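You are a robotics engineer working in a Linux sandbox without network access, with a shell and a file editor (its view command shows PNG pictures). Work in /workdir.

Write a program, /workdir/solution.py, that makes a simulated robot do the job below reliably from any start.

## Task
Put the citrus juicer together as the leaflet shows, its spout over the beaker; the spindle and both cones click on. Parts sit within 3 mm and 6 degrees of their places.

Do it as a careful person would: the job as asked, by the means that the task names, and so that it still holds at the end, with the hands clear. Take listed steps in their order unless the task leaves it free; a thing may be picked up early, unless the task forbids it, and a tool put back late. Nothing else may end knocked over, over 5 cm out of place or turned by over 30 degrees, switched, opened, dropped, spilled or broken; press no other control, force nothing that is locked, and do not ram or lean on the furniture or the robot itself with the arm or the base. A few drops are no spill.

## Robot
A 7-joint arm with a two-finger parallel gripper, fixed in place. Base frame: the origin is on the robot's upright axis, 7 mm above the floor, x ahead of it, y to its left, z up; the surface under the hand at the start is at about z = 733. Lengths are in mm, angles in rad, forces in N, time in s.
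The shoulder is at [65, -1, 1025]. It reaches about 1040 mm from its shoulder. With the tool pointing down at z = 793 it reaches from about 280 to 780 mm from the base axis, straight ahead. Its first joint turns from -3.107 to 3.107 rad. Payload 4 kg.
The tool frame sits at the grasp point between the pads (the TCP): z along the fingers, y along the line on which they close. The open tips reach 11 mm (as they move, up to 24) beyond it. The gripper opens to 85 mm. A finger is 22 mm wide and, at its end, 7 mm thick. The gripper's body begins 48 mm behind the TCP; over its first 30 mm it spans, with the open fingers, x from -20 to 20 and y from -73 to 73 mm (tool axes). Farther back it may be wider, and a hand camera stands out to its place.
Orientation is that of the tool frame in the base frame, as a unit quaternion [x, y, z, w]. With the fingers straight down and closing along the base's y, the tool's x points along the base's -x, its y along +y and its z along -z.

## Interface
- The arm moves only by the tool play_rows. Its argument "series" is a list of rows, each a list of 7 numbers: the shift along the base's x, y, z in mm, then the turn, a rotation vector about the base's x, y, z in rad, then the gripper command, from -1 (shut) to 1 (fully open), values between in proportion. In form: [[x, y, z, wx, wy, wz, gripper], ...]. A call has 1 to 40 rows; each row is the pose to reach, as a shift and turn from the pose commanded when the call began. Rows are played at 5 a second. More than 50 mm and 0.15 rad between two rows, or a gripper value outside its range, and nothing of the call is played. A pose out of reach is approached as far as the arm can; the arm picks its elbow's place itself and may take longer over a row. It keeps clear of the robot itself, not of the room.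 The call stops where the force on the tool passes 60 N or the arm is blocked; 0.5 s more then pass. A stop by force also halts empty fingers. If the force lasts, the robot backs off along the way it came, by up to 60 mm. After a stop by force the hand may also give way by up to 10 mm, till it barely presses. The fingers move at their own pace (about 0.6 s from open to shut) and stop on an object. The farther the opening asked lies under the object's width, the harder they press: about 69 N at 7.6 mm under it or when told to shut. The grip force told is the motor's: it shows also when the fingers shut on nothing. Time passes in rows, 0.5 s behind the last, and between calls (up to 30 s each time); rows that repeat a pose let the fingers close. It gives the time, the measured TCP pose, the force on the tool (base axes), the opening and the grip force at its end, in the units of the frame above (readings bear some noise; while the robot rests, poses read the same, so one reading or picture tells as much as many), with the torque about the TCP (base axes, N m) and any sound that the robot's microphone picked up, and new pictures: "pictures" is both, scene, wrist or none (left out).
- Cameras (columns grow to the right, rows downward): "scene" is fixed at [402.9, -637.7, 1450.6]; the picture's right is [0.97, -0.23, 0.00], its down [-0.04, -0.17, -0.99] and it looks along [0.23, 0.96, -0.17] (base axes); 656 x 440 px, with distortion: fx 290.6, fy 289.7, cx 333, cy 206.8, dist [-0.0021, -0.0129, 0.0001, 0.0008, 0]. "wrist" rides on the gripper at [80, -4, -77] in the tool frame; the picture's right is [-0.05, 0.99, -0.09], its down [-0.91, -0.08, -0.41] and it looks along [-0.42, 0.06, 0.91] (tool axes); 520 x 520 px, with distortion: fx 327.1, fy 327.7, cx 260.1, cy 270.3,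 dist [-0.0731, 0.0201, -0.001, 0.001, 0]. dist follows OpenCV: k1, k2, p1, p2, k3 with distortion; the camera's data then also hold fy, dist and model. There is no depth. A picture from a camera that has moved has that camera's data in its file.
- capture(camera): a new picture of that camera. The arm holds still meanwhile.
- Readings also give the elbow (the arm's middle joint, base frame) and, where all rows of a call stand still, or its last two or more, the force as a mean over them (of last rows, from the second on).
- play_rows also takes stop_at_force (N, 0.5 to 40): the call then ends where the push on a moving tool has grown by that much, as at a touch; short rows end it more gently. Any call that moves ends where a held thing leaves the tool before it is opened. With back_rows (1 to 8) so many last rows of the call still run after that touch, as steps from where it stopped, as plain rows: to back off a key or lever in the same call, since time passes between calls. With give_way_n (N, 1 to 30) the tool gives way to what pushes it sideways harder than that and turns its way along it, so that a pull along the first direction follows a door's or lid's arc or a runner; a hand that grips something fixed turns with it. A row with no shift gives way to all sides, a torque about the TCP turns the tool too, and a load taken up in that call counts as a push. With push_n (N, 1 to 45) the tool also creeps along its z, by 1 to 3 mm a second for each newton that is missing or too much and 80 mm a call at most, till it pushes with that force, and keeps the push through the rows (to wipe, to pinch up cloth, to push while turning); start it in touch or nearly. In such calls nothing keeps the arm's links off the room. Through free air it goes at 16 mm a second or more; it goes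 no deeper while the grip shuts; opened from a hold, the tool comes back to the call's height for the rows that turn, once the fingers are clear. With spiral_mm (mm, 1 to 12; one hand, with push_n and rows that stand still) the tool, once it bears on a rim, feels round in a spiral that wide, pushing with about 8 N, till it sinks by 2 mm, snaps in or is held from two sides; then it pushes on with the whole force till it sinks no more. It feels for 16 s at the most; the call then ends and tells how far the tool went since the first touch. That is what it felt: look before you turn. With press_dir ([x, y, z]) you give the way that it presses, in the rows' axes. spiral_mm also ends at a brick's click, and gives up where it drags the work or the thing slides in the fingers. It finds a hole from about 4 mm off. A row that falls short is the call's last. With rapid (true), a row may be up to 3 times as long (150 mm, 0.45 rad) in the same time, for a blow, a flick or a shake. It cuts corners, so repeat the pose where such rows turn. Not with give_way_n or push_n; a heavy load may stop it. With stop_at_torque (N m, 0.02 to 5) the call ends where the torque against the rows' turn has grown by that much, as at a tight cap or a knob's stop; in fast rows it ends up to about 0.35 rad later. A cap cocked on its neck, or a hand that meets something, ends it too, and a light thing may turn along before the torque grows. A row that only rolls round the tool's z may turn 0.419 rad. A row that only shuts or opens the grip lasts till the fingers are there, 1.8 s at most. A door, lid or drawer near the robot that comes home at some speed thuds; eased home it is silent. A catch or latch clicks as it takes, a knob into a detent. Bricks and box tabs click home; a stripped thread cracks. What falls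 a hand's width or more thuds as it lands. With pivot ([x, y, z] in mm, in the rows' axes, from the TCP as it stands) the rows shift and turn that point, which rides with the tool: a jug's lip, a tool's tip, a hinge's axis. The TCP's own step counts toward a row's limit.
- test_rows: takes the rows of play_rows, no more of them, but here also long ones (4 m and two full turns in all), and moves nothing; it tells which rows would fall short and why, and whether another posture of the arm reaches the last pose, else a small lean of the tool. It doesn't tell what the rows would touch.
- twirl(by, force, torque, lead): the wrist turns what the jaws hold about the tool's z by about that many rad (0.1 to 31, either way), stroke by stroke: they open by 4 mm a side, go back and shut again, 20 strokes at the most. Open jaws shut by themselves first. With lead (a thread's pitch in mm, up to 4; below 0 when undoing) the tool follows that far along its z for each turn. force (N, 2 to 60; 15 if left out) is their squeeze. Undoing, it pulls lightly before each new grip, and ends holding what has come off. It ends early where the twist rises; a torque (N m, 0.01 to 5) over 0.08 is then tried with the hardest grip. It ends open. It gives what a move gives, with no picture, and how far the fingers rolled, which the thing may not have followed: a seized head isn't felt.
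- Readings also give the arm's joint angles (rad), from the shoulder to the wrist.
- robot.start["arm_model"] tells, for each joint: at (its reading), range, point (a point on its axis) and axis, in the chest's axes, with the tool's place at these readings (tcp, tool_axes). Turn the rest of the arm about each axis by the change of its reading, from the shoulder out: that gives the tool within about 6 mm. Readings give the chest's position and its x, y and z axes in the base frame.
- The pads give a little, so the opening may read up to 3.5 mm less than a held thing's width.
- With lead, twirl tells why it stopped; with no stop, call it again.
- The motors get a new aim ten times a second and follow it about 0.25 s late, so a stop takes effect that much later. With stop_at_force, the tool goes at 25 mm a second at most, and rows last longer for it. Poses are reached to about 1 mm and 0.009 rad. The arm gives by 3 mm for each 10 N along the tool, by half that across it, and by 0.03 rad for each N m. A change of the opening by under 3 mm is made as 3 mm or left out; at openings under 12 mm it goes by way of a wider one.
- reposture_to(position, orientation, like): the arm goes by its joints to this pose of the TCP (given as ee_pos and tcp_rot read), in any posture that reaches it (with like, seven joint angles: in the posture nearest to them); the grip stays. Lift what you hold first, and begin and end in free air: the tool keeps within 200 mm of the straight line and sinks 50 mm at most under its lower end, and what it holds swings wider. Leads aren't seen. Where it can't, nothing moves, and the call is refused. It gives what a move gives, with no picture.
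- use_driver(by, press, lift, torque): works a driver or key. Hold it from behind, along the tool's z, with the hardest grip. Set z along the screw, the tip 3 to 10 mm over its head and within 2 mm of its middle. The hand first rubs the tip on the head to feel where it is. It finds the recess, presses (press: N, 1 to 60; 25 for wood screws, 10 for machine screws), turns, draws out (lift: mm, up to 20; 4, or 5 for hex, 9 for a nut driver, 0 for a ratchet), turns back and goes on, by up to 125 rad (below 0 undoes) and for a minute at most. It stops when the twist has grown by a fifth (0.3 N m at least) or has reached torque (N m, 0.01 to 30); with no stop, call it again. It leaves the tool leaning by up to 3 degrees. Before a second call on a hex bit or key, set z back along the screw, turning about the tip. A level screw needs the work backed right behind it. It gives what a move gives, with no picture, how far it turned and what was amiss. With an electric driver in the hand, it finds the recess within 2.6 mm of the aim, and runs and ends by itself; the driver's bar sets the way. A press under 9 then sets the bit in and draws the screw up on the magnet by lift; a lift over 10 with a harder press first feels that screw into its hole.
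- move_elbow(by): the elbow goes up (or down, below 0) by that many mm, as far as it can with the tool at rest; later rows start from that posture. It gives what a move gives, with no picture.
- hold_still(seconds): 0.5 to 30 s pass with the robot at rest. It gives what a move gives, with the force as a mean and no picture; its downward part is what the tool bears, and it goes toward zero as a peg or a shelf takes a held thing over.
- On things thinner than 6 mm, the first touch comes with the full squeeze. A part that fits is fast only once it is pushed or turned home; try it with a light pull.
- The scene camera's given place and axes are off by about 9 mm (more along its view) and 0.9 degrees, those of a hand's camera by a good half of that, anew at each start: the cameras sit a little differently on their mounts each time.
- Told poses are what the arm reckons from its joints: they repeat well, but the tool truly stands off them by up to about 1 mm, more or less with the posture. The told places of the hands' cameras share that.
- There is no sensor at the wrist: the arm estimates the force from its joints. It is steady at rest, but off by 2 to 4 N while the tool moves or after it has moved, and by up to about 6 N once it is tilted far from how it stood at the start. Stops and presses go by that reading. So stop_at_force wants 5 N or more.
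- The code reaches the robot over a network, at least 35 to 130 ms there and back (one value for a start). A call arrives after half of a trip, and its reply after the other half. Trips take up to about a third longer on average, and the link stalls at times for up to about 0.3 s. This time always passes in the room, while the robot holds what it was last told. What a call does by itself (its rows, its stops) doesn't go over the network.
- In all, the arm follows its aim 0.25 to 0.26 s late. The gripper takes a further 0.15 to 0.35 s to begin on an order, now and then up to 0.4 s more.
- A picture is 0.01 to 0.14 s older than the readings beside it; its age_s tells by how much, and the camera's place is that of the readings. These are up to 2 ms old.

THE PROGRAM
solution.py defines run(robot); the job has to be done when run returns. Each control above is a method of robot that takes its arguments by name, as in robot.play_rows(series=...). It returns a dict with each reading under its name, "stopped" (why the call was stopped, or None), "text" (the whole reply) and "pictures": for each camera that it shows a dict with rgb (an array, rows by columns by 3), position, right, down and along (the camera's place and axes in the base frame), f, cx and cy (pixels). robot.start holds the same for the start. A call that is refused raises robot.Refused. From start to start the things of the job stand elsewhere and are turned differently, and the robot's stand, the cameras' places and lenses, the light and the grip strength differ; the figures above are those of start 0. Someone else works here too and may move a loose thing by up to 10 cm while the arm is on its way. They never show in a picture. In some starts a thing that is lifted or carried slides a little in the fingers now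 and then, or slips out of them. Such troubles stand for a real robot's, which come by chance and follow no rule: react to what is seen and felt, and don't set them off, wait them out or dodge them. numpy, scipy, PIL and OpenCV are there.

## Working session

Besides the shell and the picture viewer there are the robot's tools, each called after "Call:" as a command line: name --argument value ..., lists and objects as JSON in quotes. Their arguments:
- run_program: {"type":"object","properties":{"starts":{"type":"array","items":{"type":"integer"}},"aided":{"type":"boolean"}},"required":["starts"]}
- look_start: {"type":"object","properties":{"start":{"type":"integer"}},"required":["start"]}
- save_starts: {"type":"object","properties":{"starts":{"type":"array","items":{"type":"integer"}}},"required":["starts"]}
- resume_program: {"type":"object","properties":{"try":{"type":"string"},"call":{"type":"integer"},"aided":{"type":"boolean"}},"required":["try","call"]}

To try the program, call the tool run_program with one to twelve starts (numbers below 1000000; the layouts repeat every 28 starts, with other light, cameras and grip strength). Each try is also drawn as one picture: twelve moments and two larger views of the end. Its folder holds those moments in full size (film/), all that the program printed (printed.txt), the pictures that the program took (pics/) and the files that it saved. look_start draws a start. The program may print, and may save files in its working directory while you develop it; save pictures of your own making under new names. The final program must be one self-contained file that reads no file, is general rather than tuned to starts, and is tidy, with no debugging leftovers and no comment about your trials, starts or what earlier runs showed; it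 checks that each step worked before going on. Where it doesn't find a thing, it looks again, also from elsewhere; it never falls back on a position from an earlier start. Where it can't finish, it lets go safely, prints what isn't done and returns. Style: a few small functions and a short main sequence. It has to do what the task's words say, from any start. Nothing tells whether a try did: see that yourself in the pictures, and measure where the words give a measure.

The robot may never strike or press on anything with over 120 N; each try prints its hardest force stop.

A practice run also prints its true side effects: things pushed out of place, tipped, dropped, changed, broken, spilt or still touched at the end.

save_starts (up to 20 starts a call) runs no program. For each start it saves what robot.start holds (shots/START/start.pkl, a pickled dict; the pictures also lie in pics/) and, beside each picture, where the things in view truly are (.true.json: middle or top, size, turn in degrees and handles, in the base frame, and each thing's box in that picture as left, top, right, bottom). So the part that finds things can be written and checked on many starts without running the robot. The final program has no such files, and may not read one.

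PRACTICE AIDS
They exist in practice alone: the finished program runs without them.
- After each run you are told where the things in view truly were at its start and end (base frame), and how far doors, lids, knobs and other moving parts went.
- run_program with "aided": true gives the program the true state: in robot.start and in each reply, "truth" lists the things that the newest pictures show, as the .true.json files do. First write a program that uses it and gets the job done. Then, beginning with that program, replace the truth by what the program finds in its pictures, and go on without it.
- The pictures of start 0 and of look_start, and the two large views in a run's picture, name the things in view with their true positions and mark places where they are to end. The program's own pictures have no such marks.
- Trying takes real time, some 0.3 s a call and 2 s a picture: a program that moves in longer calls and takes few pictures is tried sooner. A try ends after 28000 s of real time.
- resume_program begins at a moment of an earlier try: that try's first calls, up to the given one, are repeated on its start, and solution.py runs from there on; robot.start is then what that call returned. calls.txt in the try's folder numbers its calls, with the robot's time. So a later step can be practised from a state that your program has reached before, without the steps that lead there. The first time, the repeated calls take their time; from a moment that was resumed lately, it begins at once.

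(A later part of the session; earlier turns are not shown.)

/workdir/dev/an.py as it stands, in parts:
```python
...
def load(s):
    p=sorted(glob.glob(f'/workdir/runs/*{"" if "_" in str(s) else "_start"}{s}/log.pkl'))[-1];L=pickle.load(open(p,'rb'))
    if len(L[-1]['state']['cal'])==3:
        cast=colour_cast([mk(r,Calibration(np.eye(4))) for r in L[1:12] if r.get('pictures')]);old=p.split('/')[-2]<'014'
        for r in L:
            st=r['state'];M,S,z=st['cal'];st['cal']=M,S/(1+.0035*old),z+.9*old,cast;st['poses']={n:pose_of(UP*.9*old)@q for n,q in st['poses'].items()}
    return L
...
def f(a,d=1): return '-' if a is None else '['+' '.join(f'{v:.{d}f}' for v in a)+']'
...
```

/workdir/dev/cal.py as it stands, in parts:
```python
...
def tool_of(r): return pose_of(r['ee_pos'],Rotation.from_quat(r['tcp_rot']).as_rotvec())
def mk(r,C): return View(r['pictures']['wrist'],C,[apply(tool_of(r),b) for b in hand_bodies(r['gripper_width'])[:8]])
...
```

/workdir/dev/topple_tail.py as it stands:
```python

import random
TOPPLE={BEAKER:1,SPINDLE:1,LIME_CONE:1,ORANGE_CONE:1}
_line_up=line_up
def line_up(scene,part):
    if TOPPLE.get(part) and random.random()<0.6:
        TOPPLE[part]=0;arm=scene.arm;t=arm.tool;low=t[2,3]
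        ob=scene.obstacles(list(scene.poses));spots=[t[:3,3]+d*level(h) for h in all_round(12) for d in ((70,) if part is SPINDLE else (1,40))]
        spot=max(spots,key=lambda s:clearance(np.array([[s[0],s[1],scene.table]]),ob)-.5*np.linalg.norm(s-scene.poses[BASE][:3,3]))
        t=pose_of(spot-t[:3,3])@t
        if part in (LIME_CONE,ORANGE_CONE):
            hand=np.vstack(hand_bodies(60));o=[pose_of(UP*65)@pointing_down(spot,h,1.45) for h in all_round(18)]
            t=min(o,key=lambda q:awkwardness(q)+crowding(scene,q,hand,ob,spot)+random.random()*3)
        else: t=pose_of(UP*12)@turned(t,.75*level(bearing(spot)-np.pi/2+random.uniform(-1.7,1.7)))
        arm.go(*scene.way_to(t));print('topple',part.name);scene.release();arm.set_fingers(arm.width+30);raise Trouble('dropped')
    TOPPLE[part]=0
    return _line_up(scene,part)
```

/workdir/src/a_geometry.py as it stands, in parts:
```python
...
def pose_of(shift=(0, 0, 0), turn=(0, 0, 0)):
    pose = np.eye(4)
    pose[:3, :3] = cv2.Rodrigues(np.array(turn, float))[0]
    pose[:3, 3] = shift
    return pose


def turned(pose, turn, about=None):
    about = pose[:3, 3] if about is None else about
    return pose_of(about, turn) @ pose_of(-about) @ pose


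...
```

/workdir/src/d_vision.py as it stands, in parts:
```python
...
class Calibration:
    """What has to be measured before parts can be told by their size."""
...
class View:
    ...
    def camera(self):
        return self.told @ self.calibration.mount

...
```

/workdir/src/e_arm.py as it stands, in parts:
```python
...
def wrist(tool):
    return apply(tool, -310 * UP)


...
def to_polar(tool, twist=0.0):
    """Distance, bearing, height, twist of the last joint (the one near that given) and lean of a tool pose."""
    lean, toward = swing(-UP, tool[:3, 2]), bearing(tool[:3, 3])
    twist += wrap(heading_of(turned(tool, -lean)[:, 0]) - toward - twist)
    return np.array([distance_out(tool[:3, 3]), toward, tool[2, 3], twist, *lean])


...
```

Call:
run_program --starts '[174,183,186,189,191,193,196,197]' --aided true

```text
start 174: the program ran to its end; ended at 373 s after 88 calls; force stops 0; side effects: juicer spindle is still touched; picture: runs/032_start174/film.png
truly, at the start (base frame, mm): juicer base middle [133.0, 539.0, 805.0], turned 147.0 degrees; drip dish middle [274.0, 666.0, 753.0], turned -116.0 degrees; juice beaker middle [313.0, 420.0, 779.0], turned 75.0 degrees; seal ring middle [186.0, 299.0, 749.0], turned 6.0 degrees; spouted juice bowl middle [520.0, 518.0, 775.0], turned 73.0 degrees; pulp strainer middle [-101.0, 580.0, 758.0], turned 121.0 degrees; pulp paddle middle [544.0, 363.0, 752.0], turned 153.0 degrees; dust cover middle [31.0, 716.0, 789.0], turned 53.0 degrees; drive spindle middle [307.0, 499.0, 792.0], turned 11.0 degrees; small lime cone middle [46.0, 381.0, 766.0], turned -36.0 degrees; large orange cone middle [390.0, 315.0, 774.0], turned 131.0 degrees; spindle block middle [307.0, 499.0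, 759.0], turned 1.0 degrees
truly, at the end (base frame, mm): juicer base middle [133.0, 539.0, 805.0], turned 147.0 degrees; drip dish middle [168.0, 592.0, 760.0], turned -59.0 degrees; juice beaker middle [168.0, 593.0, 790.0], turned 83.0 degrees; seal ring middle [112.0, 505.0, 853.0], turned 133.0 degrees; spouted juice bowl middle [520.0, 518.0, 775.0], turned 73.0 degrees; pulp strainer middle [-101.0, 580.0, 758.0], turned 121.0 degrees; dust cover middle [31.0, 716.0, 789.0], turned 53.0 degrees; drive spindle middle [307.0, 499.0, 792.0], turned 11.0 degrees; small lime cone middle [46.0, 381.0, 766.0], turned -36.0 degrees; large orange cone middle [390.0, 315.0, 774.0], turned 131.0 degrees; spindle block middle [307.0, 499.0, 759.0], turned 1.0 degrees; juicer leaflet middle [342.0, 814.0, 877.0], turned -35.0 degrees
truly, parts that move: pizza box inner wall turns from 90 (shut) to 0 (open) degrees: 0 at the start, 0 to 0 on the way, 0 at the end
Traceback (most recent call last):
  File "solution.py", line 1263, in run
    try: _run(s)
         ~~~~^^^
  File "solution.py", line 1233, in run
    fit_patiently(scene, part)
    ~~~~~~~~~~~~~^^^^^^^^^^^^^
  File "solution.py", line 1220, in fit_patiently
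    return fit(scene, part)
  File "solution.py", line 1203, in fit
    seat = line_up(scene, part)
  File "solution.py", line 1280, in line_up
    arm.go(*scene.way_to(t));print('topple',part.name);scene.release();arm.set_fingers(arm.width+30);raise Trouble('dropped')
            ^^^^^^^^^^^^
AttributeError: 'Scene' object has no attribute 'way_to'

calls 89 real 1096 cpu 251

start 183: the program ran to its end; ended at 320 s after 65 calls; force stops 0; side effects: juicer beaker is still touched; picture: runs/032_start183/film.png
truly, at the start (base frame, mm): juicer base middle [242.0, 541.0, 804.0], turned 23.0 degrees; drip dish middle [319.0, 395.0, 750.0], turned 119.0 degrees; juice beaker middle [198.0, 367.0, 777.0], turned 81.0 degrees; seal ring middle [66.0, 287.0, 747.0], turned -118.0 degrees; spouted juice bowl middle [438.0, 649.0, 772.0], turned -98.0 degrees; pulp strainer middle [-18.0, 386.0, 755.0], turned 167.0 degrees; pulp paddle middle [491.0, 407.0, 749.0], turned -157.0 degrees; dust cover middle [14.0, 569.0, 788.0], turned 15.0 degrees; drive spindle middle [460.0, 483.0, 790.0], turned 126.0 degrees; small lime cone middle [570.0, 495.0, 764.0], turned -9.0 degrees; large orange cone middle [367.0, 499.0, 771.0], turned 19.0 degrees; pizza box inner wall middle [-271.0, 381.0, 743.0], turned to 0.0 degrees (shut 90.0, open 0.0); pizza box wall top middle [-298.0, 377.0, 743.0], turned to -0.0 degrees (shut 90.0, open 0.0); pizza box front wall middle [-325.0, 373.0, 743.0], turned to -0.0 degrees (shut 90.0, open 0.0); pizza box left front ear middle [-306.0, 264.0, 743.0], turned to -0.0 degrees (shut 90.0, open 0.0)
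truly, at the end (base frame, mm): juicer base middle [189.0, 555.0, 804.0], turned 26.0 degrees; drip dish middle [219.0, 497.0, 757.0], turned 123.0 degrees; juice beaker middle [198.0, 367.0, 777.0], turned 81.0 degrees; seal ring middle [66.0, 287.0, 747.0], turned -118.0 degrees; spouted juice bowl middle [438.0, 649.0, 772.0], turned -98.0 degrees; pulp strainer middle [-18.0, 386.0, 755.0], turned 167.0 degrees; pulp paddle middle [491.0, 407.0, 749.0], turned -157.0 degrees; dust cover middle [14.0, 569.0, 788.0], turned 15.0 degrees; drive spindle middle [460.0, 483.0, 790.0], turned 126.0 degrees; small lime cone middle [570.0, 495.0, 764.0], turned -9.0 degrees; large orange cone middle [367.0, 499.0, 771.0], turned 19.0 degrees; spindle block middle [460.0, 483.0, 756.0], turned 45.0 degrees
truly, parts that move: pizza box inner wall turns from 90 (shut) to 0 (open) degrees: 0 at the start, 0 to 0 on the way, 0 at the end; pizza box wall top turns from 90 (shut) to 0 (open) degrees: -0 at the start, -0 to -0 on the way, -0 at the end; pizza box front wall turns from 90 (shut) to 0 (open) degrees: -0 at the start, -0 to -0 on the way, -0 at the end; pizza box left front ear turns from 90 (shut) to 0 (open) degrees: -0 at the start, -0 to -0 on the way, -0 at the end
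Fitting the drip dish: the juicer base is not where it was
Fitting the drip dish: stopped in row 6: the held thing left the tool; the commanded pose is now the measured one
Traceback (most recent call last):
  File "solution.py", line 1263, in run
    try: _run(s)
         ~~~~^^^
  File "solution.py", line 1233, in run
    fit_patiently(scene, part)
    ~~~~~~~~~~~~~^^^^^^^^^^^^^
  File "solution.py", line 1220, in fit_patiently
    return fit(scene, part)
  File "solution.py", line 1203, in fit
    seat = line_up(scene, part)
  File "solution.py", line 1280, in line_up
    arm.go(*scene.way_to(t));print('topple',part.name);scene.release();arm.set_fingers(arm.width+30);raise Trouble('dropped')
            ^^^^^^^^^^^^
AttributeError: 'Scene' object has no attribute 'way_to'

calls 66 real 1074 cpu 259

start 186: the program ran to its end; ended at 225 s after 45 calls; force stops 0; side effects: juicer beaker is still touched; picture: runs/032_start186/film.png
truly, at the start (base frame, mm): juicer base middle [246.0, 563.0, 807.0], turned 153.0 degrees; drip dish middle [156.0, 321.0, 753.0], turned 121.0 degrees; juice beaker middle [424.0, 348.0, 780.0], turned 67.0 degrees; seal ring middle [254.0, 298.0, 749.0], turned 1.0 degrees; spouted juice bowl middle [592.0, 604.0, 775.0], turned 42.0 degrees; pulp strainer middle [-84.0, 372.0, 758.0], turned 169.0 degrees; pulp paddle middle [560.0, 340.0, 752.0], turned -86.0 degrees; dust cover middle [-10.0, 570.0, 791.0], turned -114.0 degrees; drive spindle middle [579.0, 463.0, 793.0], turned 41.0 degrees; small lime cone middle [217.0, 383.0, 767.0], turned -119.0 degrees; large orange cone middle [424.0, 441.0, 774.0], turned -133.0 degrees
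truly, at the end (base frame, mm): juicer base middle [246.0, 563.0, 807.0], turned 153.0 degrees; drip dish middle [276.0, 622.0, 760.0], turned 94.0 degrees; juice beaker middle [424.0, 348.0, 780.0], turned 67.0 degrees; seal ring middle [254.0, 298.0, 749.0], turned 1.0 degrees; spouted juice bowl middle [592.0, 604.0, 775.0], turned 42.0 degrees; pulp strainer middle [-84.0, 372.0, 758.0], turned 169.0 degrees; pulp paddle middle [560.0, 340.0, 752.0], turned -86.0 degrees; dust cover middle [-10.0, 570.0, 791.0], turned -114.0 degrees; drive spindle middle [579.0, 463.0, 793.0], turned 41.0 degrees; small lime cone middle [217.0, 383.0, 767.0], turned -119.0 degrees; large orange cone middle [424.0, 441.0, 774.0], turned -133.0 degrees; spindle block middle [579.0, 463.0, 759.0], turned 6.0 degrees; feeding flower middle [745.0, 398.0, 759.0], turned -153.0 degrees; feeding flower middle [787.0, 419.0, 759.0], turned -153.0 degrees; hanging eye nut middle [712.0, 593.0, 764.0], turned 179.0 degrees; flower block middle [808.0, 429.0, 750.0], turned 27.0 degrees
truly, parts that move: pizza box inner wall turns from 90 (shut) to 0 (open) degrees: 0 at the start, 0 to 0 on the way, 0 at the end; pizza box wall top turns from 90 (shut) to 0 (open) degrees: -0 at the start, -0 to -0 on the way, -0 at the end
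Traceback (most recent call last):
  File "solution.py", line 1263, in run
    try: _run(s)
         ~~~~^^^
  File "solution.py", line 1233, in run
    fit_patiently(scene, part)
    ~~~~~~~~~~~~~^^^^^^^^^^^^^
  File "solution.py", line 1220, in fit_patiently
    return fit(scene, part)
  File "solution.py", line 1203, in fit
    seat = line_up(scene, part)
  File "solution.py", line 1280, in line_up
    arm.go(*scene.way_to(t));print('topple',part.name);scene.release();arm.set_fingers(arm.width+30);raise Trouble('dropped')
            ^^^^^^^^^^^^
AttributeError: 'Scene' object has no attribute 'way_to'

calls 46 real 960 cpu 225

start 189: the program ran to its end; ended at 773 s after 210 calls; force stops 0; side effects: juicer large is still touched; picture: runs/032_start189/film.png
truly, at the start (base frame, mm): juicer base middle [399.0, 497.0, 793.0], turned 26.0 degrees; drip dish middle [634.0, 285.0, 746.0], turned -54.0 degrees; juice beaker middle [534.0, 460.0, 770.0], turned 145.0 degrees; seal ring middle [310.0, 269.0, 744.0], turned 108.0 degrees; spouted juice bowl middle [776.0, 474.0, 766.0], turned 120.0 degrees; pulp strainer middle [143.0, 339.0, 751.0], turned 153.0 degrees; pulp paddle middle [461.0, 303.0, 745.0], turned -94.0 degrees; dust cover middle [188.0, 568.0, 779.0], turned 103.0 degrees; drive spindle middle [574.0, 356.0, 781.0], turned 177.0 degrees; small lime cone middle [544.0, 254.0, 759.0], turned -128.0 degrees; large orange cone middle [716.0, 266.0, 765.0], turned -109.0 degrees; spindle block middle [574.0, 356.0, 752.0], turned -44.0 degrees
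truly, at the end (base frame, mm): juicer base middle [399.0, 497.0, 793.0], turned 26.0 degrees; drip dish middle [425.0, 446.0, 753.0], turned 14.0 degrees; juice beaker middle [425.0, 446.0, 780.0], turned -149.0 degrees; spouted juice bowl middle [390.0, 516.0, 859.0], turned 27.0 degrees; pulp strainer middle [384.0, 529.0, 877.0], turned 159.0 degrees; pulp paddle middle [384.0, 529.0, 877.0], turned -146.0 degrees; dust cover middle [188.0, 568.0, 779.0], turned 103.0 degrees; small lime cone middle [384.0, 529.0, 904.0], turned -101.0 degrees; large orange cone middle [716.0, 266.0, 765.0], turned -109.0 degrees; spindle block middle [574.0, 356.0, 752.0], turned -44.0 degrees; feeding flower middle [912.0, 316.0, 756.0], turned 179.0 degrees; feeding flower middle [965.0, 316.0, 756.0], turned 179.0 degrees; hanging eye nut middle [962.0, 382.0, 760.0], turned -170.0 degrees; flower block middle [992.0, 315.0, 745.0], turned -1.0 degrees; feeding flower middle [1019.0, 315.0, 756.0], turned 179.0 degrees; feeding flower middle [1072.0, 314.0, 756.0], turned 179.0 degrees
truly, parts that move: pizza box right front ear turns from 90 (shut) to 0 (open) degrees: -0 at the start, -0 to -0 on the way, -0 at the end; pizza box inner wall turns from 90 (shut) to 0 (open) degrees: 0 at the start, 0 to 0 on the way, 0 at the end; pizza box wall top turns from 90 (shut) to 0 (open) degrees: -0 at the start, -0 to -0 on the way, -0 at the end; pizza box front wall turns from 90 (shut) to 0 (open) degrees: -0 at the start, -0 to -0 on the way, -0 at the end; pizza box left front ear turns from 90 (shut) to 0 (open) degrees: -0 at the start, -0 to -0 on the way, -0 at the end; pizza box left side turns from 90 (shut) to 0 (open) degrees: 0 at the start, 0 to 0 on the way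, 0 at the end
Traceback (most recent call last):
  File "solution.py", line 1263, in run
    try: _run(s)
         ~~~~^^^
  File "solution.py", line 1233, in run
    fit_patiently(scene, part)
    ~~~~~~~~~~~~~^^^^^^^^^^^^^
  File "solution.py", line 1220, in fit_patiently
    return fit(scene, part)
  File "solution.py", line 1203, in fit
    seat = line_up(scene, part)
  File "solution.py", line 1280, in line_up
    arm.go(*scene.way_to(t));print('topple',part.name);scene.release();arm.set_fingers(arm.width+30);raise Trouble('dropped')
            ^^^^^^^^^^^^
AttributeError: 'Scene' object has no attribute 'way_to'

calls 211 real 1554 cpu 347

start 191: the program ran to its end; ended at 285 s after 58 calls; force stops 0; side effects: juicer beaker is still touched; picture: runs/032_start191/film.png
truly, at the start (base frame, mm): juicer base middle [261.0, 511.0, 797.0], turned 6.0 degrees; drip dish middle [252.0, 662.0, 747.0], turned -114.0 degrees; juice beaker middle [346.0, 691.0, 772.0], turned -94.0 degrees; seal ring middle [297.0, 374.0, 744.0], turned -153.0 degrees; spouted juice bowl middle [67.0, 576.0, 768.0], turned -16.0 degrees; pulp strainer middle [83.0, 382.0, 752.0], turned 85.0 degrees; pulp paddle middle [440.0, 461.0, 746.0], turned -100.0 degrees; dust cover middle [581.0, 610.0, 782.0], turned 135.0 degrees; drive spindle middle [363.0, 364.0, 784.0], turned 92.0 degrees; small lime cone middle [435.0, 628.0, 760.0], turned -115.0 degrees; large orange cone middle [588.0, 470.0, 767.0], turned -111.0 degrees; pizza box inner wall middle [-186.0, 423.0, 741.0], turned to 0.0 degrees (shut 90.0, open 0.0); pizza box wall top middle [-213.0, 420.0, 741.0], turned to -0.0 degrees (shut 90.0, open 0.0); pizza box left front ear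 middle [-225.0, 307.0, 741.0], turned to -0.0 degrees (shut 90.0, open 0.0); pizza box front wall middle [-240.0, 416.0, 741.0], turned to -0.0 degrees (shut 90.0, open 0.0); pizza box right front ear middle [-252.0, 526.0, 741.0], turned to -0.0 degrees (shut 90.0, open 0.0)
truly, at the end (base frame, mm): juicer base middle [261.0, 511.0, 797.0], turned 6.0 degrees; drip dish middle [267.0, 452.0, 754.0], turned 31.0 degrees; juice beaker middle [406.0, 699.0, 772.0], turned -93.0 degrees; seal ring middle [297.0, 374.0, 744.0], turned -153.0 degrees; spouted juice bowl middle [67.0, 576.0, 768.0], turned -16.0 degrees; pulp strainer middle [83.0, 382.0, 752.0], turned 85.0 degrees; pulp paddle middle [440.0, 461.0, 746.0], turned -100.0 degrees; dust cover middle [581.0, 610.0, 782.0], turned 135.0 degrees; drive spindle middle [363.0, 364.0, 784.0], turned 92.0 degrees; small lime cone middle [435.0, 628.0, 760.0], turned -115.0 degrees; juicer leaflet middle [234.0, 855.0, 872.0], turned 10.0 degrees; spindle block middle [363.0, 364.0, 753.0], turned 23.0 degrees
truly, parts that move: pizza box inner wall turns from 90 (shut) to 0 (open) degrees: 0 at the start, 0 to 0 on the way, 0 at the end; pizza box wall top turns from 90 (shut) to 0 (open) degrees: -0 at the start, -0 to -0 on the way, -0 at the end; pizza box left front ear turns from 90 (shut) to 0 (open) degrees: -0 at the start, -0 to -0 on the way, -0 at the end; pizza box front wall turns from 90 (shut) to 0 (open) degrees: -0 at the start, -0 to -0 on the way, -0 at the end; pizza box right front ear turns from 90 (shut) to 0 (open) degrees: -0 at the start, -0 to -0 on the way, -0 at the end
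Fitting the juice beaker: the juice beaker is not where it was
Traceback (most recent call last):
  File "solution.py", line 1263, in run
    try: _run(s)
         ~~~~^^^
  File "solution.py", line 1233, in run
    fit_patiently(scene, part)
    ~~~~~~~~~~~~~^^^^^^^^^^^^^
  File "solution.py", line 1220, in fit_patiently
    return fit(scene, part)
  File "solution.py", line 1203, in fit
    seat = line_up(scene, part)
  File "solution.py", line 1280, in line_up
    arm.go(*scene.way_to(t));print('topple',part.name);scene.release();arm.set_fingers(arm.width+30);raise Trouble('dropped')
            ^^^^^^^^^^^^
AttributeError: 'Scene' object has no attribute 'way_to'

calls 59 real 1033 cpu 246

start 193: the program ran to its end; ended at 945 s after 262 calls; force stops 0; side effects: none; picture: runs/032_start193/film.png
truly, at the start (base frame, mm): juicer base middle [120.0, 595.0, 797.0], turned 13.0 degrees; drip dish middle [301.0, 408.0, 748.0], turned -10.0 degrees; juice beaker middle [404.0, 436.0, 772.0], turned -138.0 degrees; seal ring middle [154.0, 385.0, 745.0], turned 173.0 degrees; spouted juice bowl middle [532.0, 504.0, 768.0], turned 4.0 degrees; pulp strainer middle [3.0, 392.0, 753.0], turned -108.0 degrees; pulp paddle middle [378.0, 548.0, 747.0], turned -71.0 degrees; dust cover middle [-123.0, 573.0, 782.0], turned 117.0 degrees; drive spindle middle [345.0, 731.0, 784.0], turned -109.0 degrees; small lime cone middle [280.0, 565.0, 761.0], turned -63.0 degrees; large orange cone middle [241.0, 458.0, 768.0], turned 110.0 degrees; pizza box inner wall middle [-312.0, 370.0, 742.0], turned to 0.0 degrees (shut 90.0, open 0.0); pizza box wall top middle [-338.0, 364.0, 742.0], turned to -0.0 degrees (shut 90.0, open 0.0); pizza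 box left front ear middle [-340.0, 251.0, 742.0], turned to -0.0 degrees (shut 90.0, open 0.0); pizza box front wall middle [-365.0, 358.0, 742.0], turned to -0.0 degrees (shut 90.0, open 0.0); pizza box right front ear middle [-387.0, 467.0, 742.0], turned to -0.0 degrees (shut 90.0, open 0.0)
truly, at the end (base frame, mm): juicer base middle [120.0, 595.0, 797.0], turned 13.0 degrees; drip dish middle [132.0, 538.0, 755.0], turned -57.0 degrees; juice beaker middle [132.0, 539.0, 783.0], turned -86.0 degrees; spouted juice bowl middle [114.0, 616.0, 864.0], turned 11.0 degrees; pulp strainer middle [112.0, 630.0, 884.0], turned -110.0 degrees; pulp paddle middle [112.0, 631.0, 884.0], turned 5.0 degrees; dust cover middle [112.0, 631.0, 931.0], turned 39.0 degrees; large orange cone middle [112.0, 630.0, 919.0], turned 122.0 degrees; juicer leaflet middle [51.0, 847.0, 873.0], turned 8.0 degrees; spindle block middle [345.0, 731.0, 754.0], turned 4.0 degrees
truly, parts that move: pizza box inner wall turns from 90 (shut) to 0 (open) degrees: 0 at the start, 0 to 0 on the way, 0 at the end; pizza box wall top turns from 90 (shut) to 0 (open) degrees: -0 at the start, -0 to -0 on the way, -0 at the end; pizza box left front ear turns from 90 (shut) to 0 (open) degrees: -0 at the start, -0 to -0 on the way, -0 at the end; pizza box front wall turns from 90 (shut) to 0 (open) degrees: -0 at the start, -0 to -0 on the way, -0 at the end; pizza box right front ear turns from 90 (shut) to 0 (open) degrees: -0 at the start, -0 to -0 on the way, -0 at the end
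Fitting the juice beaker: the juice beaker is not where it was
Fitting the seal ring: stopped in row 12: the arm was blocked (arm near the robot's body); the commanded pose is now the measured one
Fitting the seal ring: stopped in row 4: the arm was blocked (arm near the robot's body); the commanded pose is now the measured one
The juicer is put together.
calls 263 real 1754 cpu 403

start 196: the program ran to its end; ended at 429 s after 97 calls; force stops 0; side effects: juicer spindle is still touched; picture: runs/032_start196/film.png
truly, at the start (base frame, mm): juicer base middle [486.0, 474.0, 791.0], turned -3.0 degrees; drip dish middle [364.0, 303.0, 741.0], turned 161.0 degrees; juice beaker middle [568.0, 398.0, 766.0], turned -168.0 degrees; seal ring middle [323.0, 575.0, 738.0], turned -17.0 degrees; spouted juice bowl middle [143.0, 562.0, 762.0], turned -69.0 degrees; pulp strainer middle [162.0, 360.0, 746.0], turned -96.0 degrees; pulp paddle middle [446.0, 280.0, 740.0], turned 31.0 degrees; dust cover middle [645.0, 570.0, 776.0], turned 13.0 degrees; drive spindle middle [649.0, 263.0, 778.0], turned 118.0 degrees; small lime cone middle [277.0, 419.0, 754.0], turned -80.0 degrees; large orange cone middle [776.0, 265.0, 761.0], turned 69.0 degrees; pizza box inner wall middle [-53.0, 423.0, 734.0], turned to 0.0 degrees (shut 90.0, open 0.0); pizza box wall top middle [-80.0, 425.0, 734.0], turned to -0.0 degrees (shut 90.0, open 0.0); pizza box front wall middle [-108.0, 428.0, 734.0], turned to -0.0 degrees (shut 90.0, open 0.0); pizza box left front ear middle [-115.0, 317.0, 734.0], turned to -0.0 degrees (shut 90.0, open 0.0); pizza box right front ear middle [-97.0, 538.0, 734.0], turned to -0.0 degrees (shut 90.0, open 0.0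)
truly, at the end (base frame, mm): juicer base middle [486.0, 474.0, 791.0], turned -3.0 degrees; drip dish middle [483.0, 414.0, 748.0], turned 88.0 degrees; juice beaker middle [483.0, 413.0, 777.0], turned -171.0 degrees; seal ring middle [487.0, 511.0, 835.0], turned -102.0 degrees; spouted juice bowl middle [143.0, 562.0, 762.0], turned -69.0 degrees; pulp strainer middle [162.0, 360.0, 746.0], turned -96.0 degrees; pulp paddle middle [446.0, 280.0, 740.0], turned 31.0 degrees; dust cover middle [645.0, 570.0, 776.0], turned 13.0 degrees; drive spindle middle [649.0, 263.0, 778.0], turned 118.0 degrees; small lime cone middle [277.0, 419.0, 754.0], turned -80.0 degrees; large orange cone middle [776.0, 265.0, 761.0], turned 69.0 degrees; spindle block middle [649.0, 263.0, 747.0], turned -20.0 degrees; feeding flower middle [883.0, 360.0, 748.0], turned 145.0 degrees; feeding flower middle [921.0, 334.0, 748.0], turned 145.0 degrees; flower block middle [940.0, 321.0, 739.0], turned -35.0 degrees; feeding flower middle [959.0, 308.0, 748.0], turned 145.0 degrees
truly, parts that move: pizza box inner wall turns from 90 (shut) to 0 (open) degrees: 0 at the start, 0 to 0 on the way, 0 at the end; pizza box wall top turns from 90 (shut) to 0 (open) degrees: -0 at the start, -0 to -0 on the way, -0 at the end; pizza box front wall turns from 90 (shut) to 0 (open) degrees: -0 at the start, -0 to -0 on the way, -0 at the end; pizza box left front ear turns from 90 (shut) to 0 (open) degrees: -0 at the start, -0 to -0 on the way, -0 at the end; pizza box right front ear turns from 90 (shut) to 0 (open) degrees: -0 at the start, -0 to -0 on the way, -0 at the end
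Fitting the seal ring: the seal ring is not where it was
Traceback (most recent call last):
  File "solution.py", line 1263, in run
    try: _run(s)
         ~~~~^^^
  File "solution.py", line 1233, in run
    fit_patiently(scene, part)
    ~~~~~~~~~~~~~^^^^^^^^^^^^^
  File "solution.py", line 1220, in fit_patiently
    return fit(scene, part)
  File "solution.py", line 1203, in fit
    seat = line_up(scene, part)
  File "solution.py", line 1280, in line_up
    arm.go(*scene.way_to(t));print('topple',part.name);scene.release();arm.set_fingers(arm.width+30);raise Trouble('dropped')
            ^^^^^^^^^^^^
AttributeError: 'Scene' object has no attribute 'way_to'

calls 98 real 1183 cpu 289

start 197: the program ran to its end; ended at 666 s after 170 calls; force stops 0; side effects: juicer small is still touched; picture: runs/032_start197/film.png
truly, at the start (base frame, mm): juicer base middle [462.0, 567.0, 792.0], turned 94.0 degrees; drip dish middle [600.0, 311.0, 739.0], turned 38.0 degrees; juice beaker middle [457.0, 243.0, 765.0], turned 97.0 degrees; seal ring middle [409.0, 339.0, 735.0], turned 127.0 degrees; spouted juice bowl middle [221.0, 582.0, 761.0], turned 83.0 degrees; pulp strainer middle [215.0, 409.0, 744.0], turned -34.0 degrees; pulp paddle middle [702.0, 244.0, 738.0], turned -21.0 degrees; dust cover middle [772.0, 519.0, 776.0], turned -122.0 degrees; drive spindle middle [488.0, 328.0, 778.0], turned 160.0 degrees; small lime cone middle [768.0, 313.0, 753.0], turned 132.0 degrees; large orange cone middle [607.0, 423.0, 760.0], turned -116.0 degrees; spindle block middle [488.0, 328.0, 745.0], turned -36.0 degrees
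truly, at the end (base frame, mm): juicer base middle [460.0, 567.0, 792.0], turned 94.0 degrees; drip dish middle [525.0, 573.0, 746.0], turned 65.0 degrees; juice beaker middle [524.0, 572.0, 777.0], turned 41.0 degrees; spouted juice bowl middle [435.0, 565.0, 866.0], turned 94.0 degrees; pulp strainer middle [419.0, 563.0, 888.0], turned -59.0 degrees; pulp paddle middle [420.0, 565.0, 888.0], turned 86.0 degrees; dust cover middle [772.0, 519.0, 776.0], turned -122.0 degrees; drive spindle middle [420.0, 564.0, 879.0], turned 174.0 degrees; small lime cone middle [768.0, 313.0, 753.0], turned 131.0 degrees; large orange cone middle [607.0, 423.0, 760.0], turned -116.0 degrees; hanging eye nut middle [905.0, 370.0, 749.0], turned -166.0 degrees; flower block middle [917.0, 205.0, 737.0], turned 44.0 degrees; feeding flower middle [936.0, 224.0, 747.0], turned -136.0 degrees; feeding flower middle [974.0, 260.0, 747.0], turned -136.0 degrees; feeder cover middle [1009.0, 418.0, 746.0], turned -8.0 degrees; spindle block middle [488.0, 328.0, 745.0], turned -36.0 degrees
truly, parts that move: pizza box right front ear turns from 90 (shut) to 0 (open) degrees: -0 at the start, -0 to -0 on the way, -0 at the end; pizza box inner wall turns from 90 (shut) to 0 (open) degrees: 0 at the start, 0 to 0 on the way, 0 at the end; pizza box wall top turns from 90 (shut) to 0 (open) degrees: -0 at the start, -0 to -0 on the way, -0 at the end; pizza box front wall turns from 90 (shut) to 0 (open) degrees: -0 at the start, -0 to -0 on the way, -0 at the end; pizza box left front ear turns from 90 (shut) to 0 (open) degrees: -0 at the start, -0 to -0 on the way, -0 at the end
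Traceback (most recent call last):
  File "solution.py", line 1263, in run
    try: _run(s)
         ~~~~^^^
  File "solution.py", line 1233, in run
    fit_patiently(scene, part)
    ~~~~~~~~~~~~~^^^^^^^^^^^^^
  File "solution.py", line 1220, in fit_patiently
    return fit(scene, part)
  File "solution.py", line 1203, in fit
    seat = line_up(scene, part)
  File "solution.py", line 1280, in line_up
    arm.go(*scene.way_to(t));print('topple',part.name);scene.release();arm.set_fingers(arm.width+30);raise Trouble('dropped')
            ^^^^^^^^^^^^
AttributeError: 'Scene' object has no attribute 'way_to'

calls 171 real 1379 cpu 300
```

```bash
cd /workdir/dev; sed -i 's/arm.go(\*scene.way_to(t))/arm.go(*scene.way_over(t),t)/' topple_tail.py; python an.py 193 'ring' | cut -c1-230 | sed 's/look_round.look_down.//'| head -28; python an.py 196 'ring pick_up/look' | cut -c1-200; python sm.py 196 ring; python an.py 197 'dish (line|low|let)' | cut -c1-200; cat > t_e.py <<'E'
from an import *
L=load('193')
for i,r in enumerate(L):
    if 'blocked' in r['text']:
        for q in L[i-1:i+1]: t=tool_of(q);print(i,f(to_polar(t),2),'wrist',f(wrist(t),0),q['elbow'],f(q['joint angles'],2))
        T=tool_of(L[i-1]);print([f(wrist(pose_of(w[:3])@turned(T,w[3:6])),0) for w in r['kw']['series']])
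E
python t_e.py
```

```text
# 193
68 eal ring locate/find_nearby/look [97.9 386.9 967.3] [1 2 -1] w85.2/0 err [-1.0 -0.6 -0.4 0.0 0.0 0.0]
69 eal ring locate/find_nearby/look [126.8 267.4 967.7] [-1 1 -0] w85.2/0 err [-1.1 -0.4 -0.4 0.0 0.0 0.0]
70 eal ring locate/find_nearby/look [206.8 360.7 967.2] [-2 1 -3] w85.2/0 err [-1.1 0.1 -0.4 0.0 0.0 0.0]
71 eal ring pick_up/approach [156.0 367.5 914.6] [0 1 -1] w21.6/0
72 eal ring pick_up/approach/go_gently [155.9 368.1 790.8] [-1 1 -0] w21.6/0
73 eal ring pick_up/look [155.9 368.2 791.0] [-1 1 -0] w21.6/0 err [-0.1 -0.3 -0.4 0.0 0.0 0.0]
74 eal ring pick_up [156.8 369.2 789.9] [-1 2 -0] w21.6/0
75 eal ring pick_up/feel_down [156.8 369.4 769.3] [-1 2 -2] w21.6/0
76 eal ring pick_up/set_fingers [156.2 369.6 770.5] [-2 1 1] w5.6/65
77 eal ring line_up/line_up/look [136.1 567.7 907.4] [1 1 -1] w5.6/65 held [-0.4 -0.3 -0.6 0.2 5.0 0.0] 0.50 guide [-0.2 -0.6 -0.6 0.0 0.0 -0.5]
78 eal ring line_up/line_up [102.9 618.3 908.0] [0 1 -1] w5.6/65
79 eal ring line_up/line_up [102.8 617.9 889.6] [1 1 0] w5.6/64
80 eal ring line_up/line_up/look [102.8 618.0 889.7] [1 1 0] w5.6/64 held [0.0 -0.2 -0.1 0.3 5.0 0.0] 0.57 guide [-0.6 -0.4 -0.6 0.0 0.0 -0.5]
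81 eal ring lower_into_seat [103.3 618.6 893.0] [0 1 1] w5.6/64
82 eal ring lower_into_seat/feel_down [103.2 619.0 879.7] [2 2 1] w5.6/64 stopped in row 14: touch
83 eal ring lower_into_seat/look [103.2 619.0 879.7] [1 2 0] w5.6/64 err [0.1 -0.3 -0.2 0.2 5.0 0.0]
84 eal ring let_go/set_fingers [103.2 619.1 879.7] [1 2 -0] w22.0/0
85 eal ring let_go/withdraw [103.6 618.1 916.3] [-1 2 -1] w22.0/0
86 eal ring check_seated/find_on_juicer/look [73.0 611.5 962.9] [-1 2 -2] w85.2/0 err [0.9 -0.4 12.8 0.2 0.0 0.0] stops so far: 1 stopped in row 12: the arm was blocked (arm near the robot's body); the command
87 eal ring free_hand/let_go/set_fingers [73.5 611.5 962.9] [-1 2 -2] w85.2/0 stops so far: 1
88 eal ring free_hand/let_go/withdraw [73.5 611.5 963.0] [-1 2 -2] w85.2/0 stops so far: 1
89 eal ring locate_juicer/look [73.9 611.6 1015.4] [-1 3 0] w85.2/0 err [0.9 -0.4 12.8 0.2 0.0 0.0] stops so far: 2 stopped in row 4: the arm was blocked (arm near the robot's body); the commanded pose is now 
90 eal ring free_hand/let_go/set_fingers [73.8 611.6 1014.9] [-1 3 0] w85.2/0 stops so far: 2
91 eal ring free_hand/let_go/withdraw [73.8 611.6 1015.0] [-1 3 0] w85.2/0 stops so far: 2
92 eal ring locate_juicer/look [64.5 616.3 1022.4] [-0 1 -2] w85.2/0 err [0.9 -0.3 12.8 0.2 0.0 0.0] stops so far: 2
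93 eal ring locate_juicer/look [105.1 523.7 1022.9] [-1 2 -0] w85.2/0 err [0.9 -0.3 12.8 0.2 0.0 0.0] stops so far: 2
94 eal ring locate_juicer/look [159.7 609.0 1022.7] [-1 0 -0] w85.2/0 err [0.9 -0.4 12.8 0.2 0.0 0.0] stops so far: 2
# 196
62 eal ring pick_up/look [313.7 559.5 782.7] [2 -0 2] w21.6/0 err [30.9 93.1 -1.5 0.0 0.0 0.0]
73 eal ring pick_up/look [266.0 511.3 782.3] [3 0 2] w21.6/0 err [-0.1 -0.6 -1.5 0.0 0.0 0.0]
# 196
ring -1 @62 p0.00 @73 p0.71 h0.42 k0.62 h0.43 k0.53 gap13.5 c0.58/0.58 xy1.5 z-0.8 t0.1
# 197
27 rip dish line_up/line_up/look [577.6 495.6 906.4] [0 0 -0] w63.6/65 held [0.3 0.4 0.4 0.6 0.0 0.0] 0.70 guide [-0.2 0.2 0.5 0.0 0.0 -0.1]
28 rip dish line_up/line_up [529.9 567.6 907.0] [1 -1 -1] w63.6/66
29 rip dish line_up/line_up [529.1 567.3 776.3] [-0 1 0] w63.6/65
30 rip dish lower_into_seat [529.9 567.7 779.5] [-1 0 -1] w63.6/66
31 rip dish lower_into_seat/feel_down [529.6 567.8 765.7] [1 0 1] w63.6/65 stopped in row 15: touch
32 rip dish let_go/set_fingers [530.3 566.7 765.2] [3 -1 0] w80.4/0
33 rip dish let_go/withdraw [529.3 566.5 906.8] [1 -1 -1] w80.0/0
86 [619.50 1.50 916.30 0.65 0.51 0.33 -0.00] wrist [198 470 1172] [118.0, 238.0, 1367.0] [1.36 0.62 0.12 1.63 -0.90 0.68 1.53]
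86 [611.60 1.55 962.90 0.04 0.36 0.02 -0.00] wrist [78 502 1253] [33.0, 220.1, 1382.8] [1.72 0.55 0.30 1.47 -0.28 0.80 0.26]
['[198 470 1183]', '[198 470 1206]', '[198 470 1218]', '[195 471 1220]', '[184 474 1224]', '[167 478 1231]', '[147 484 1238]', '[124 490 1244]', '[103 496 1249]', '[85 501 1252]', '[74 504 1254]', '[70 505 1254]', '[70 505 1254]', '[70 505 1254]', '[70 505 1254]']
89 [611.61 1.55 963.00 0.04 0.36 0.02 -0.00] wrist [79 502 1253] [33.9, 220.0, 1383.0] [1.72 0.55 0.30 1.47 -0.28 0.80 0.26]
89 [611.72 1.55 1015.40 0.04 0.36 0.02 -0.00] wrist [79 502 1305] [41.9, 201.7, 1393.1] [1.68 0.50 0.25 1.37 -0.21 0.93 0.20]
['[79 502 1268]', '[79 502 1298]', '[79 502 1313]', '[64 510 1314]', '[64 510 1314]', '[64 510 1314]', '[64 510 1314]']
```

```bash
cd /workdir/dev; cat > t_e.py <<'E'
from an import *
o=[]
for p in sorted(glob.glob('../runs/0[23]*/log.pkl')):
    try: L=pickle.load(open(p,'rb'))
    except Exception: continue
    for i,r in enumerate(L):
        e=np.array(r['elbow'])
        o.append((np.hypot(e[0]+75,e[1]-190),p[8:20],i,r['where'][:5][-1],f(e,0),f(wrist(tool_of(r)),0),f(r['joint angles'][:3],2),'BLOCK'*('blocked' in r['text'])))
        if 'blocked' in r['text']: print(o[-1])
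seen=set()
for x in sorted(o):
    k=tuple(np.round(np.array(eval(x[4].replace(' ',',')))/25))
    if k not in seen and len(seen)<22: seen.add(k);print(round(x[0]),*x[1:])
L=load('031_start186');r=L[130];cv2.imwrite('m.png',r['pictures']['wrist']['rgb'][:,:,::-1]);v=mk(r,Calibration(*r['state']['cal']));print(v.camera().round(3),v.lens['f'],v.lens['cx'],v.lens['cy'])
E
python t_e.py
```

```text
(np.float64(112.11605594204605), '032_start193', 86, 'look_round', '[33 220 1383]', '[78 502 1253]', '[1.72 0.55 0.30]', 'BLOCK')
(np.float64(117.48404146946937), '032_start193', 89, 'look_round', '[42 202 1393]', '[79 502 1305]', '[1.68 0.50 0.25]', 'BLOCK')
84 030_start170 58 fit [-7 240 1364] [179 391 1161] [1.87 0.62 0.89] 
104 031_start188 246 line_up [-48 290 1310] [-211 419 1074] [1.95 0.83 -0.32] 
111 030_start172 20 look_round [-105 83 1403] [136 -73 1274] [-0.49 -0.46 0.15] 
111 030_start176 53 look_round [29 150 1417] [146 -99 1267] [-1.41 -0.37 -0.34] 
112 032_start193 86 look_round [33 220 1383] [78 502 1253] [1.72 0.55 0.30] BLOCK
117 027_start160 69 fit [42 201 1394] [38 407 1158] [1.69 0.50 0.09] 
120 027_start165 1 sweep [44 173 1408] [52 487 1401] [1.69 0.42 0.18] 
123 027_start160 74 fit_patiently [44 221 1382] [99 399 1130] [1.67 0.55 0.28] 
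125 031_start186 82 look_round [46 157 1415] [152 415 1271] [1.70 0.38 0.48] 
128 030_start170 66 fit_patiently [39 248 1364] [237 394 1169] [1.69 0.62 0.81] 
130 031_start184 22 look_round [-94 62 1412] [109 -124 1260] [-0.42 -0.41 0.49] 
130 030_start170 59 fit_patiently [38 255 1359] [236 397 1160] [1.68 0.64 0.81] 
133 025_start150 56 sweep [-74 57 1419] [114 -185 1354] [-0.45 -0.36 0.56] 
134 028_start171 116 _run [32 270 1346] [59 472 1107] [1.69 0.70 0.19] 
134 027_start165 59 fit [23 282 1335] [-29 397 1047] [1.72 0.74 -0.10] 
137 030_start170 62 fit_patiently [40 264 1352] [235 397 1145] [1.68 0.67 0.79] 
137 027_start160 65 fit [14 294 1323] [100 413 1046] [1.75 0.78 0.40] 
139 032_start193 136 line_up [63 205 1392] [96 501 1292] [1.58 0.51 0.14] 
140 032_start189 60 fit [65 187 1402] [160 372 1167] [1.58 0.45 0.37] 
141 027_start160 71 fit_patiently [63 217 1385] [87 423 1149] [1.58 0.54 0.12] 
141 030_start175 55 fit_patiently [-10 315 1295] [100 461 1040] [1.81 0.87 0.50] 
143 032_start183 53 look_round [63 152 1417] [152 379 1220] [1.59 0.36 0.35] 
[[ 8.290000e-01  5.490000e-01  1.080000e-01 -1.498040e+02]
 [ 5.590000e-01 -8.180000e-01 -1.350000e-01  3.860250e+02]
 [ 1.400000e-02  1.720000e-01 -9.850000e-01  1.098941e+03]
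 [ 0.000000e+00  0.000000e+00  0.000000e+00  1.000000e+00]] 270.3 258.2 253.9
```

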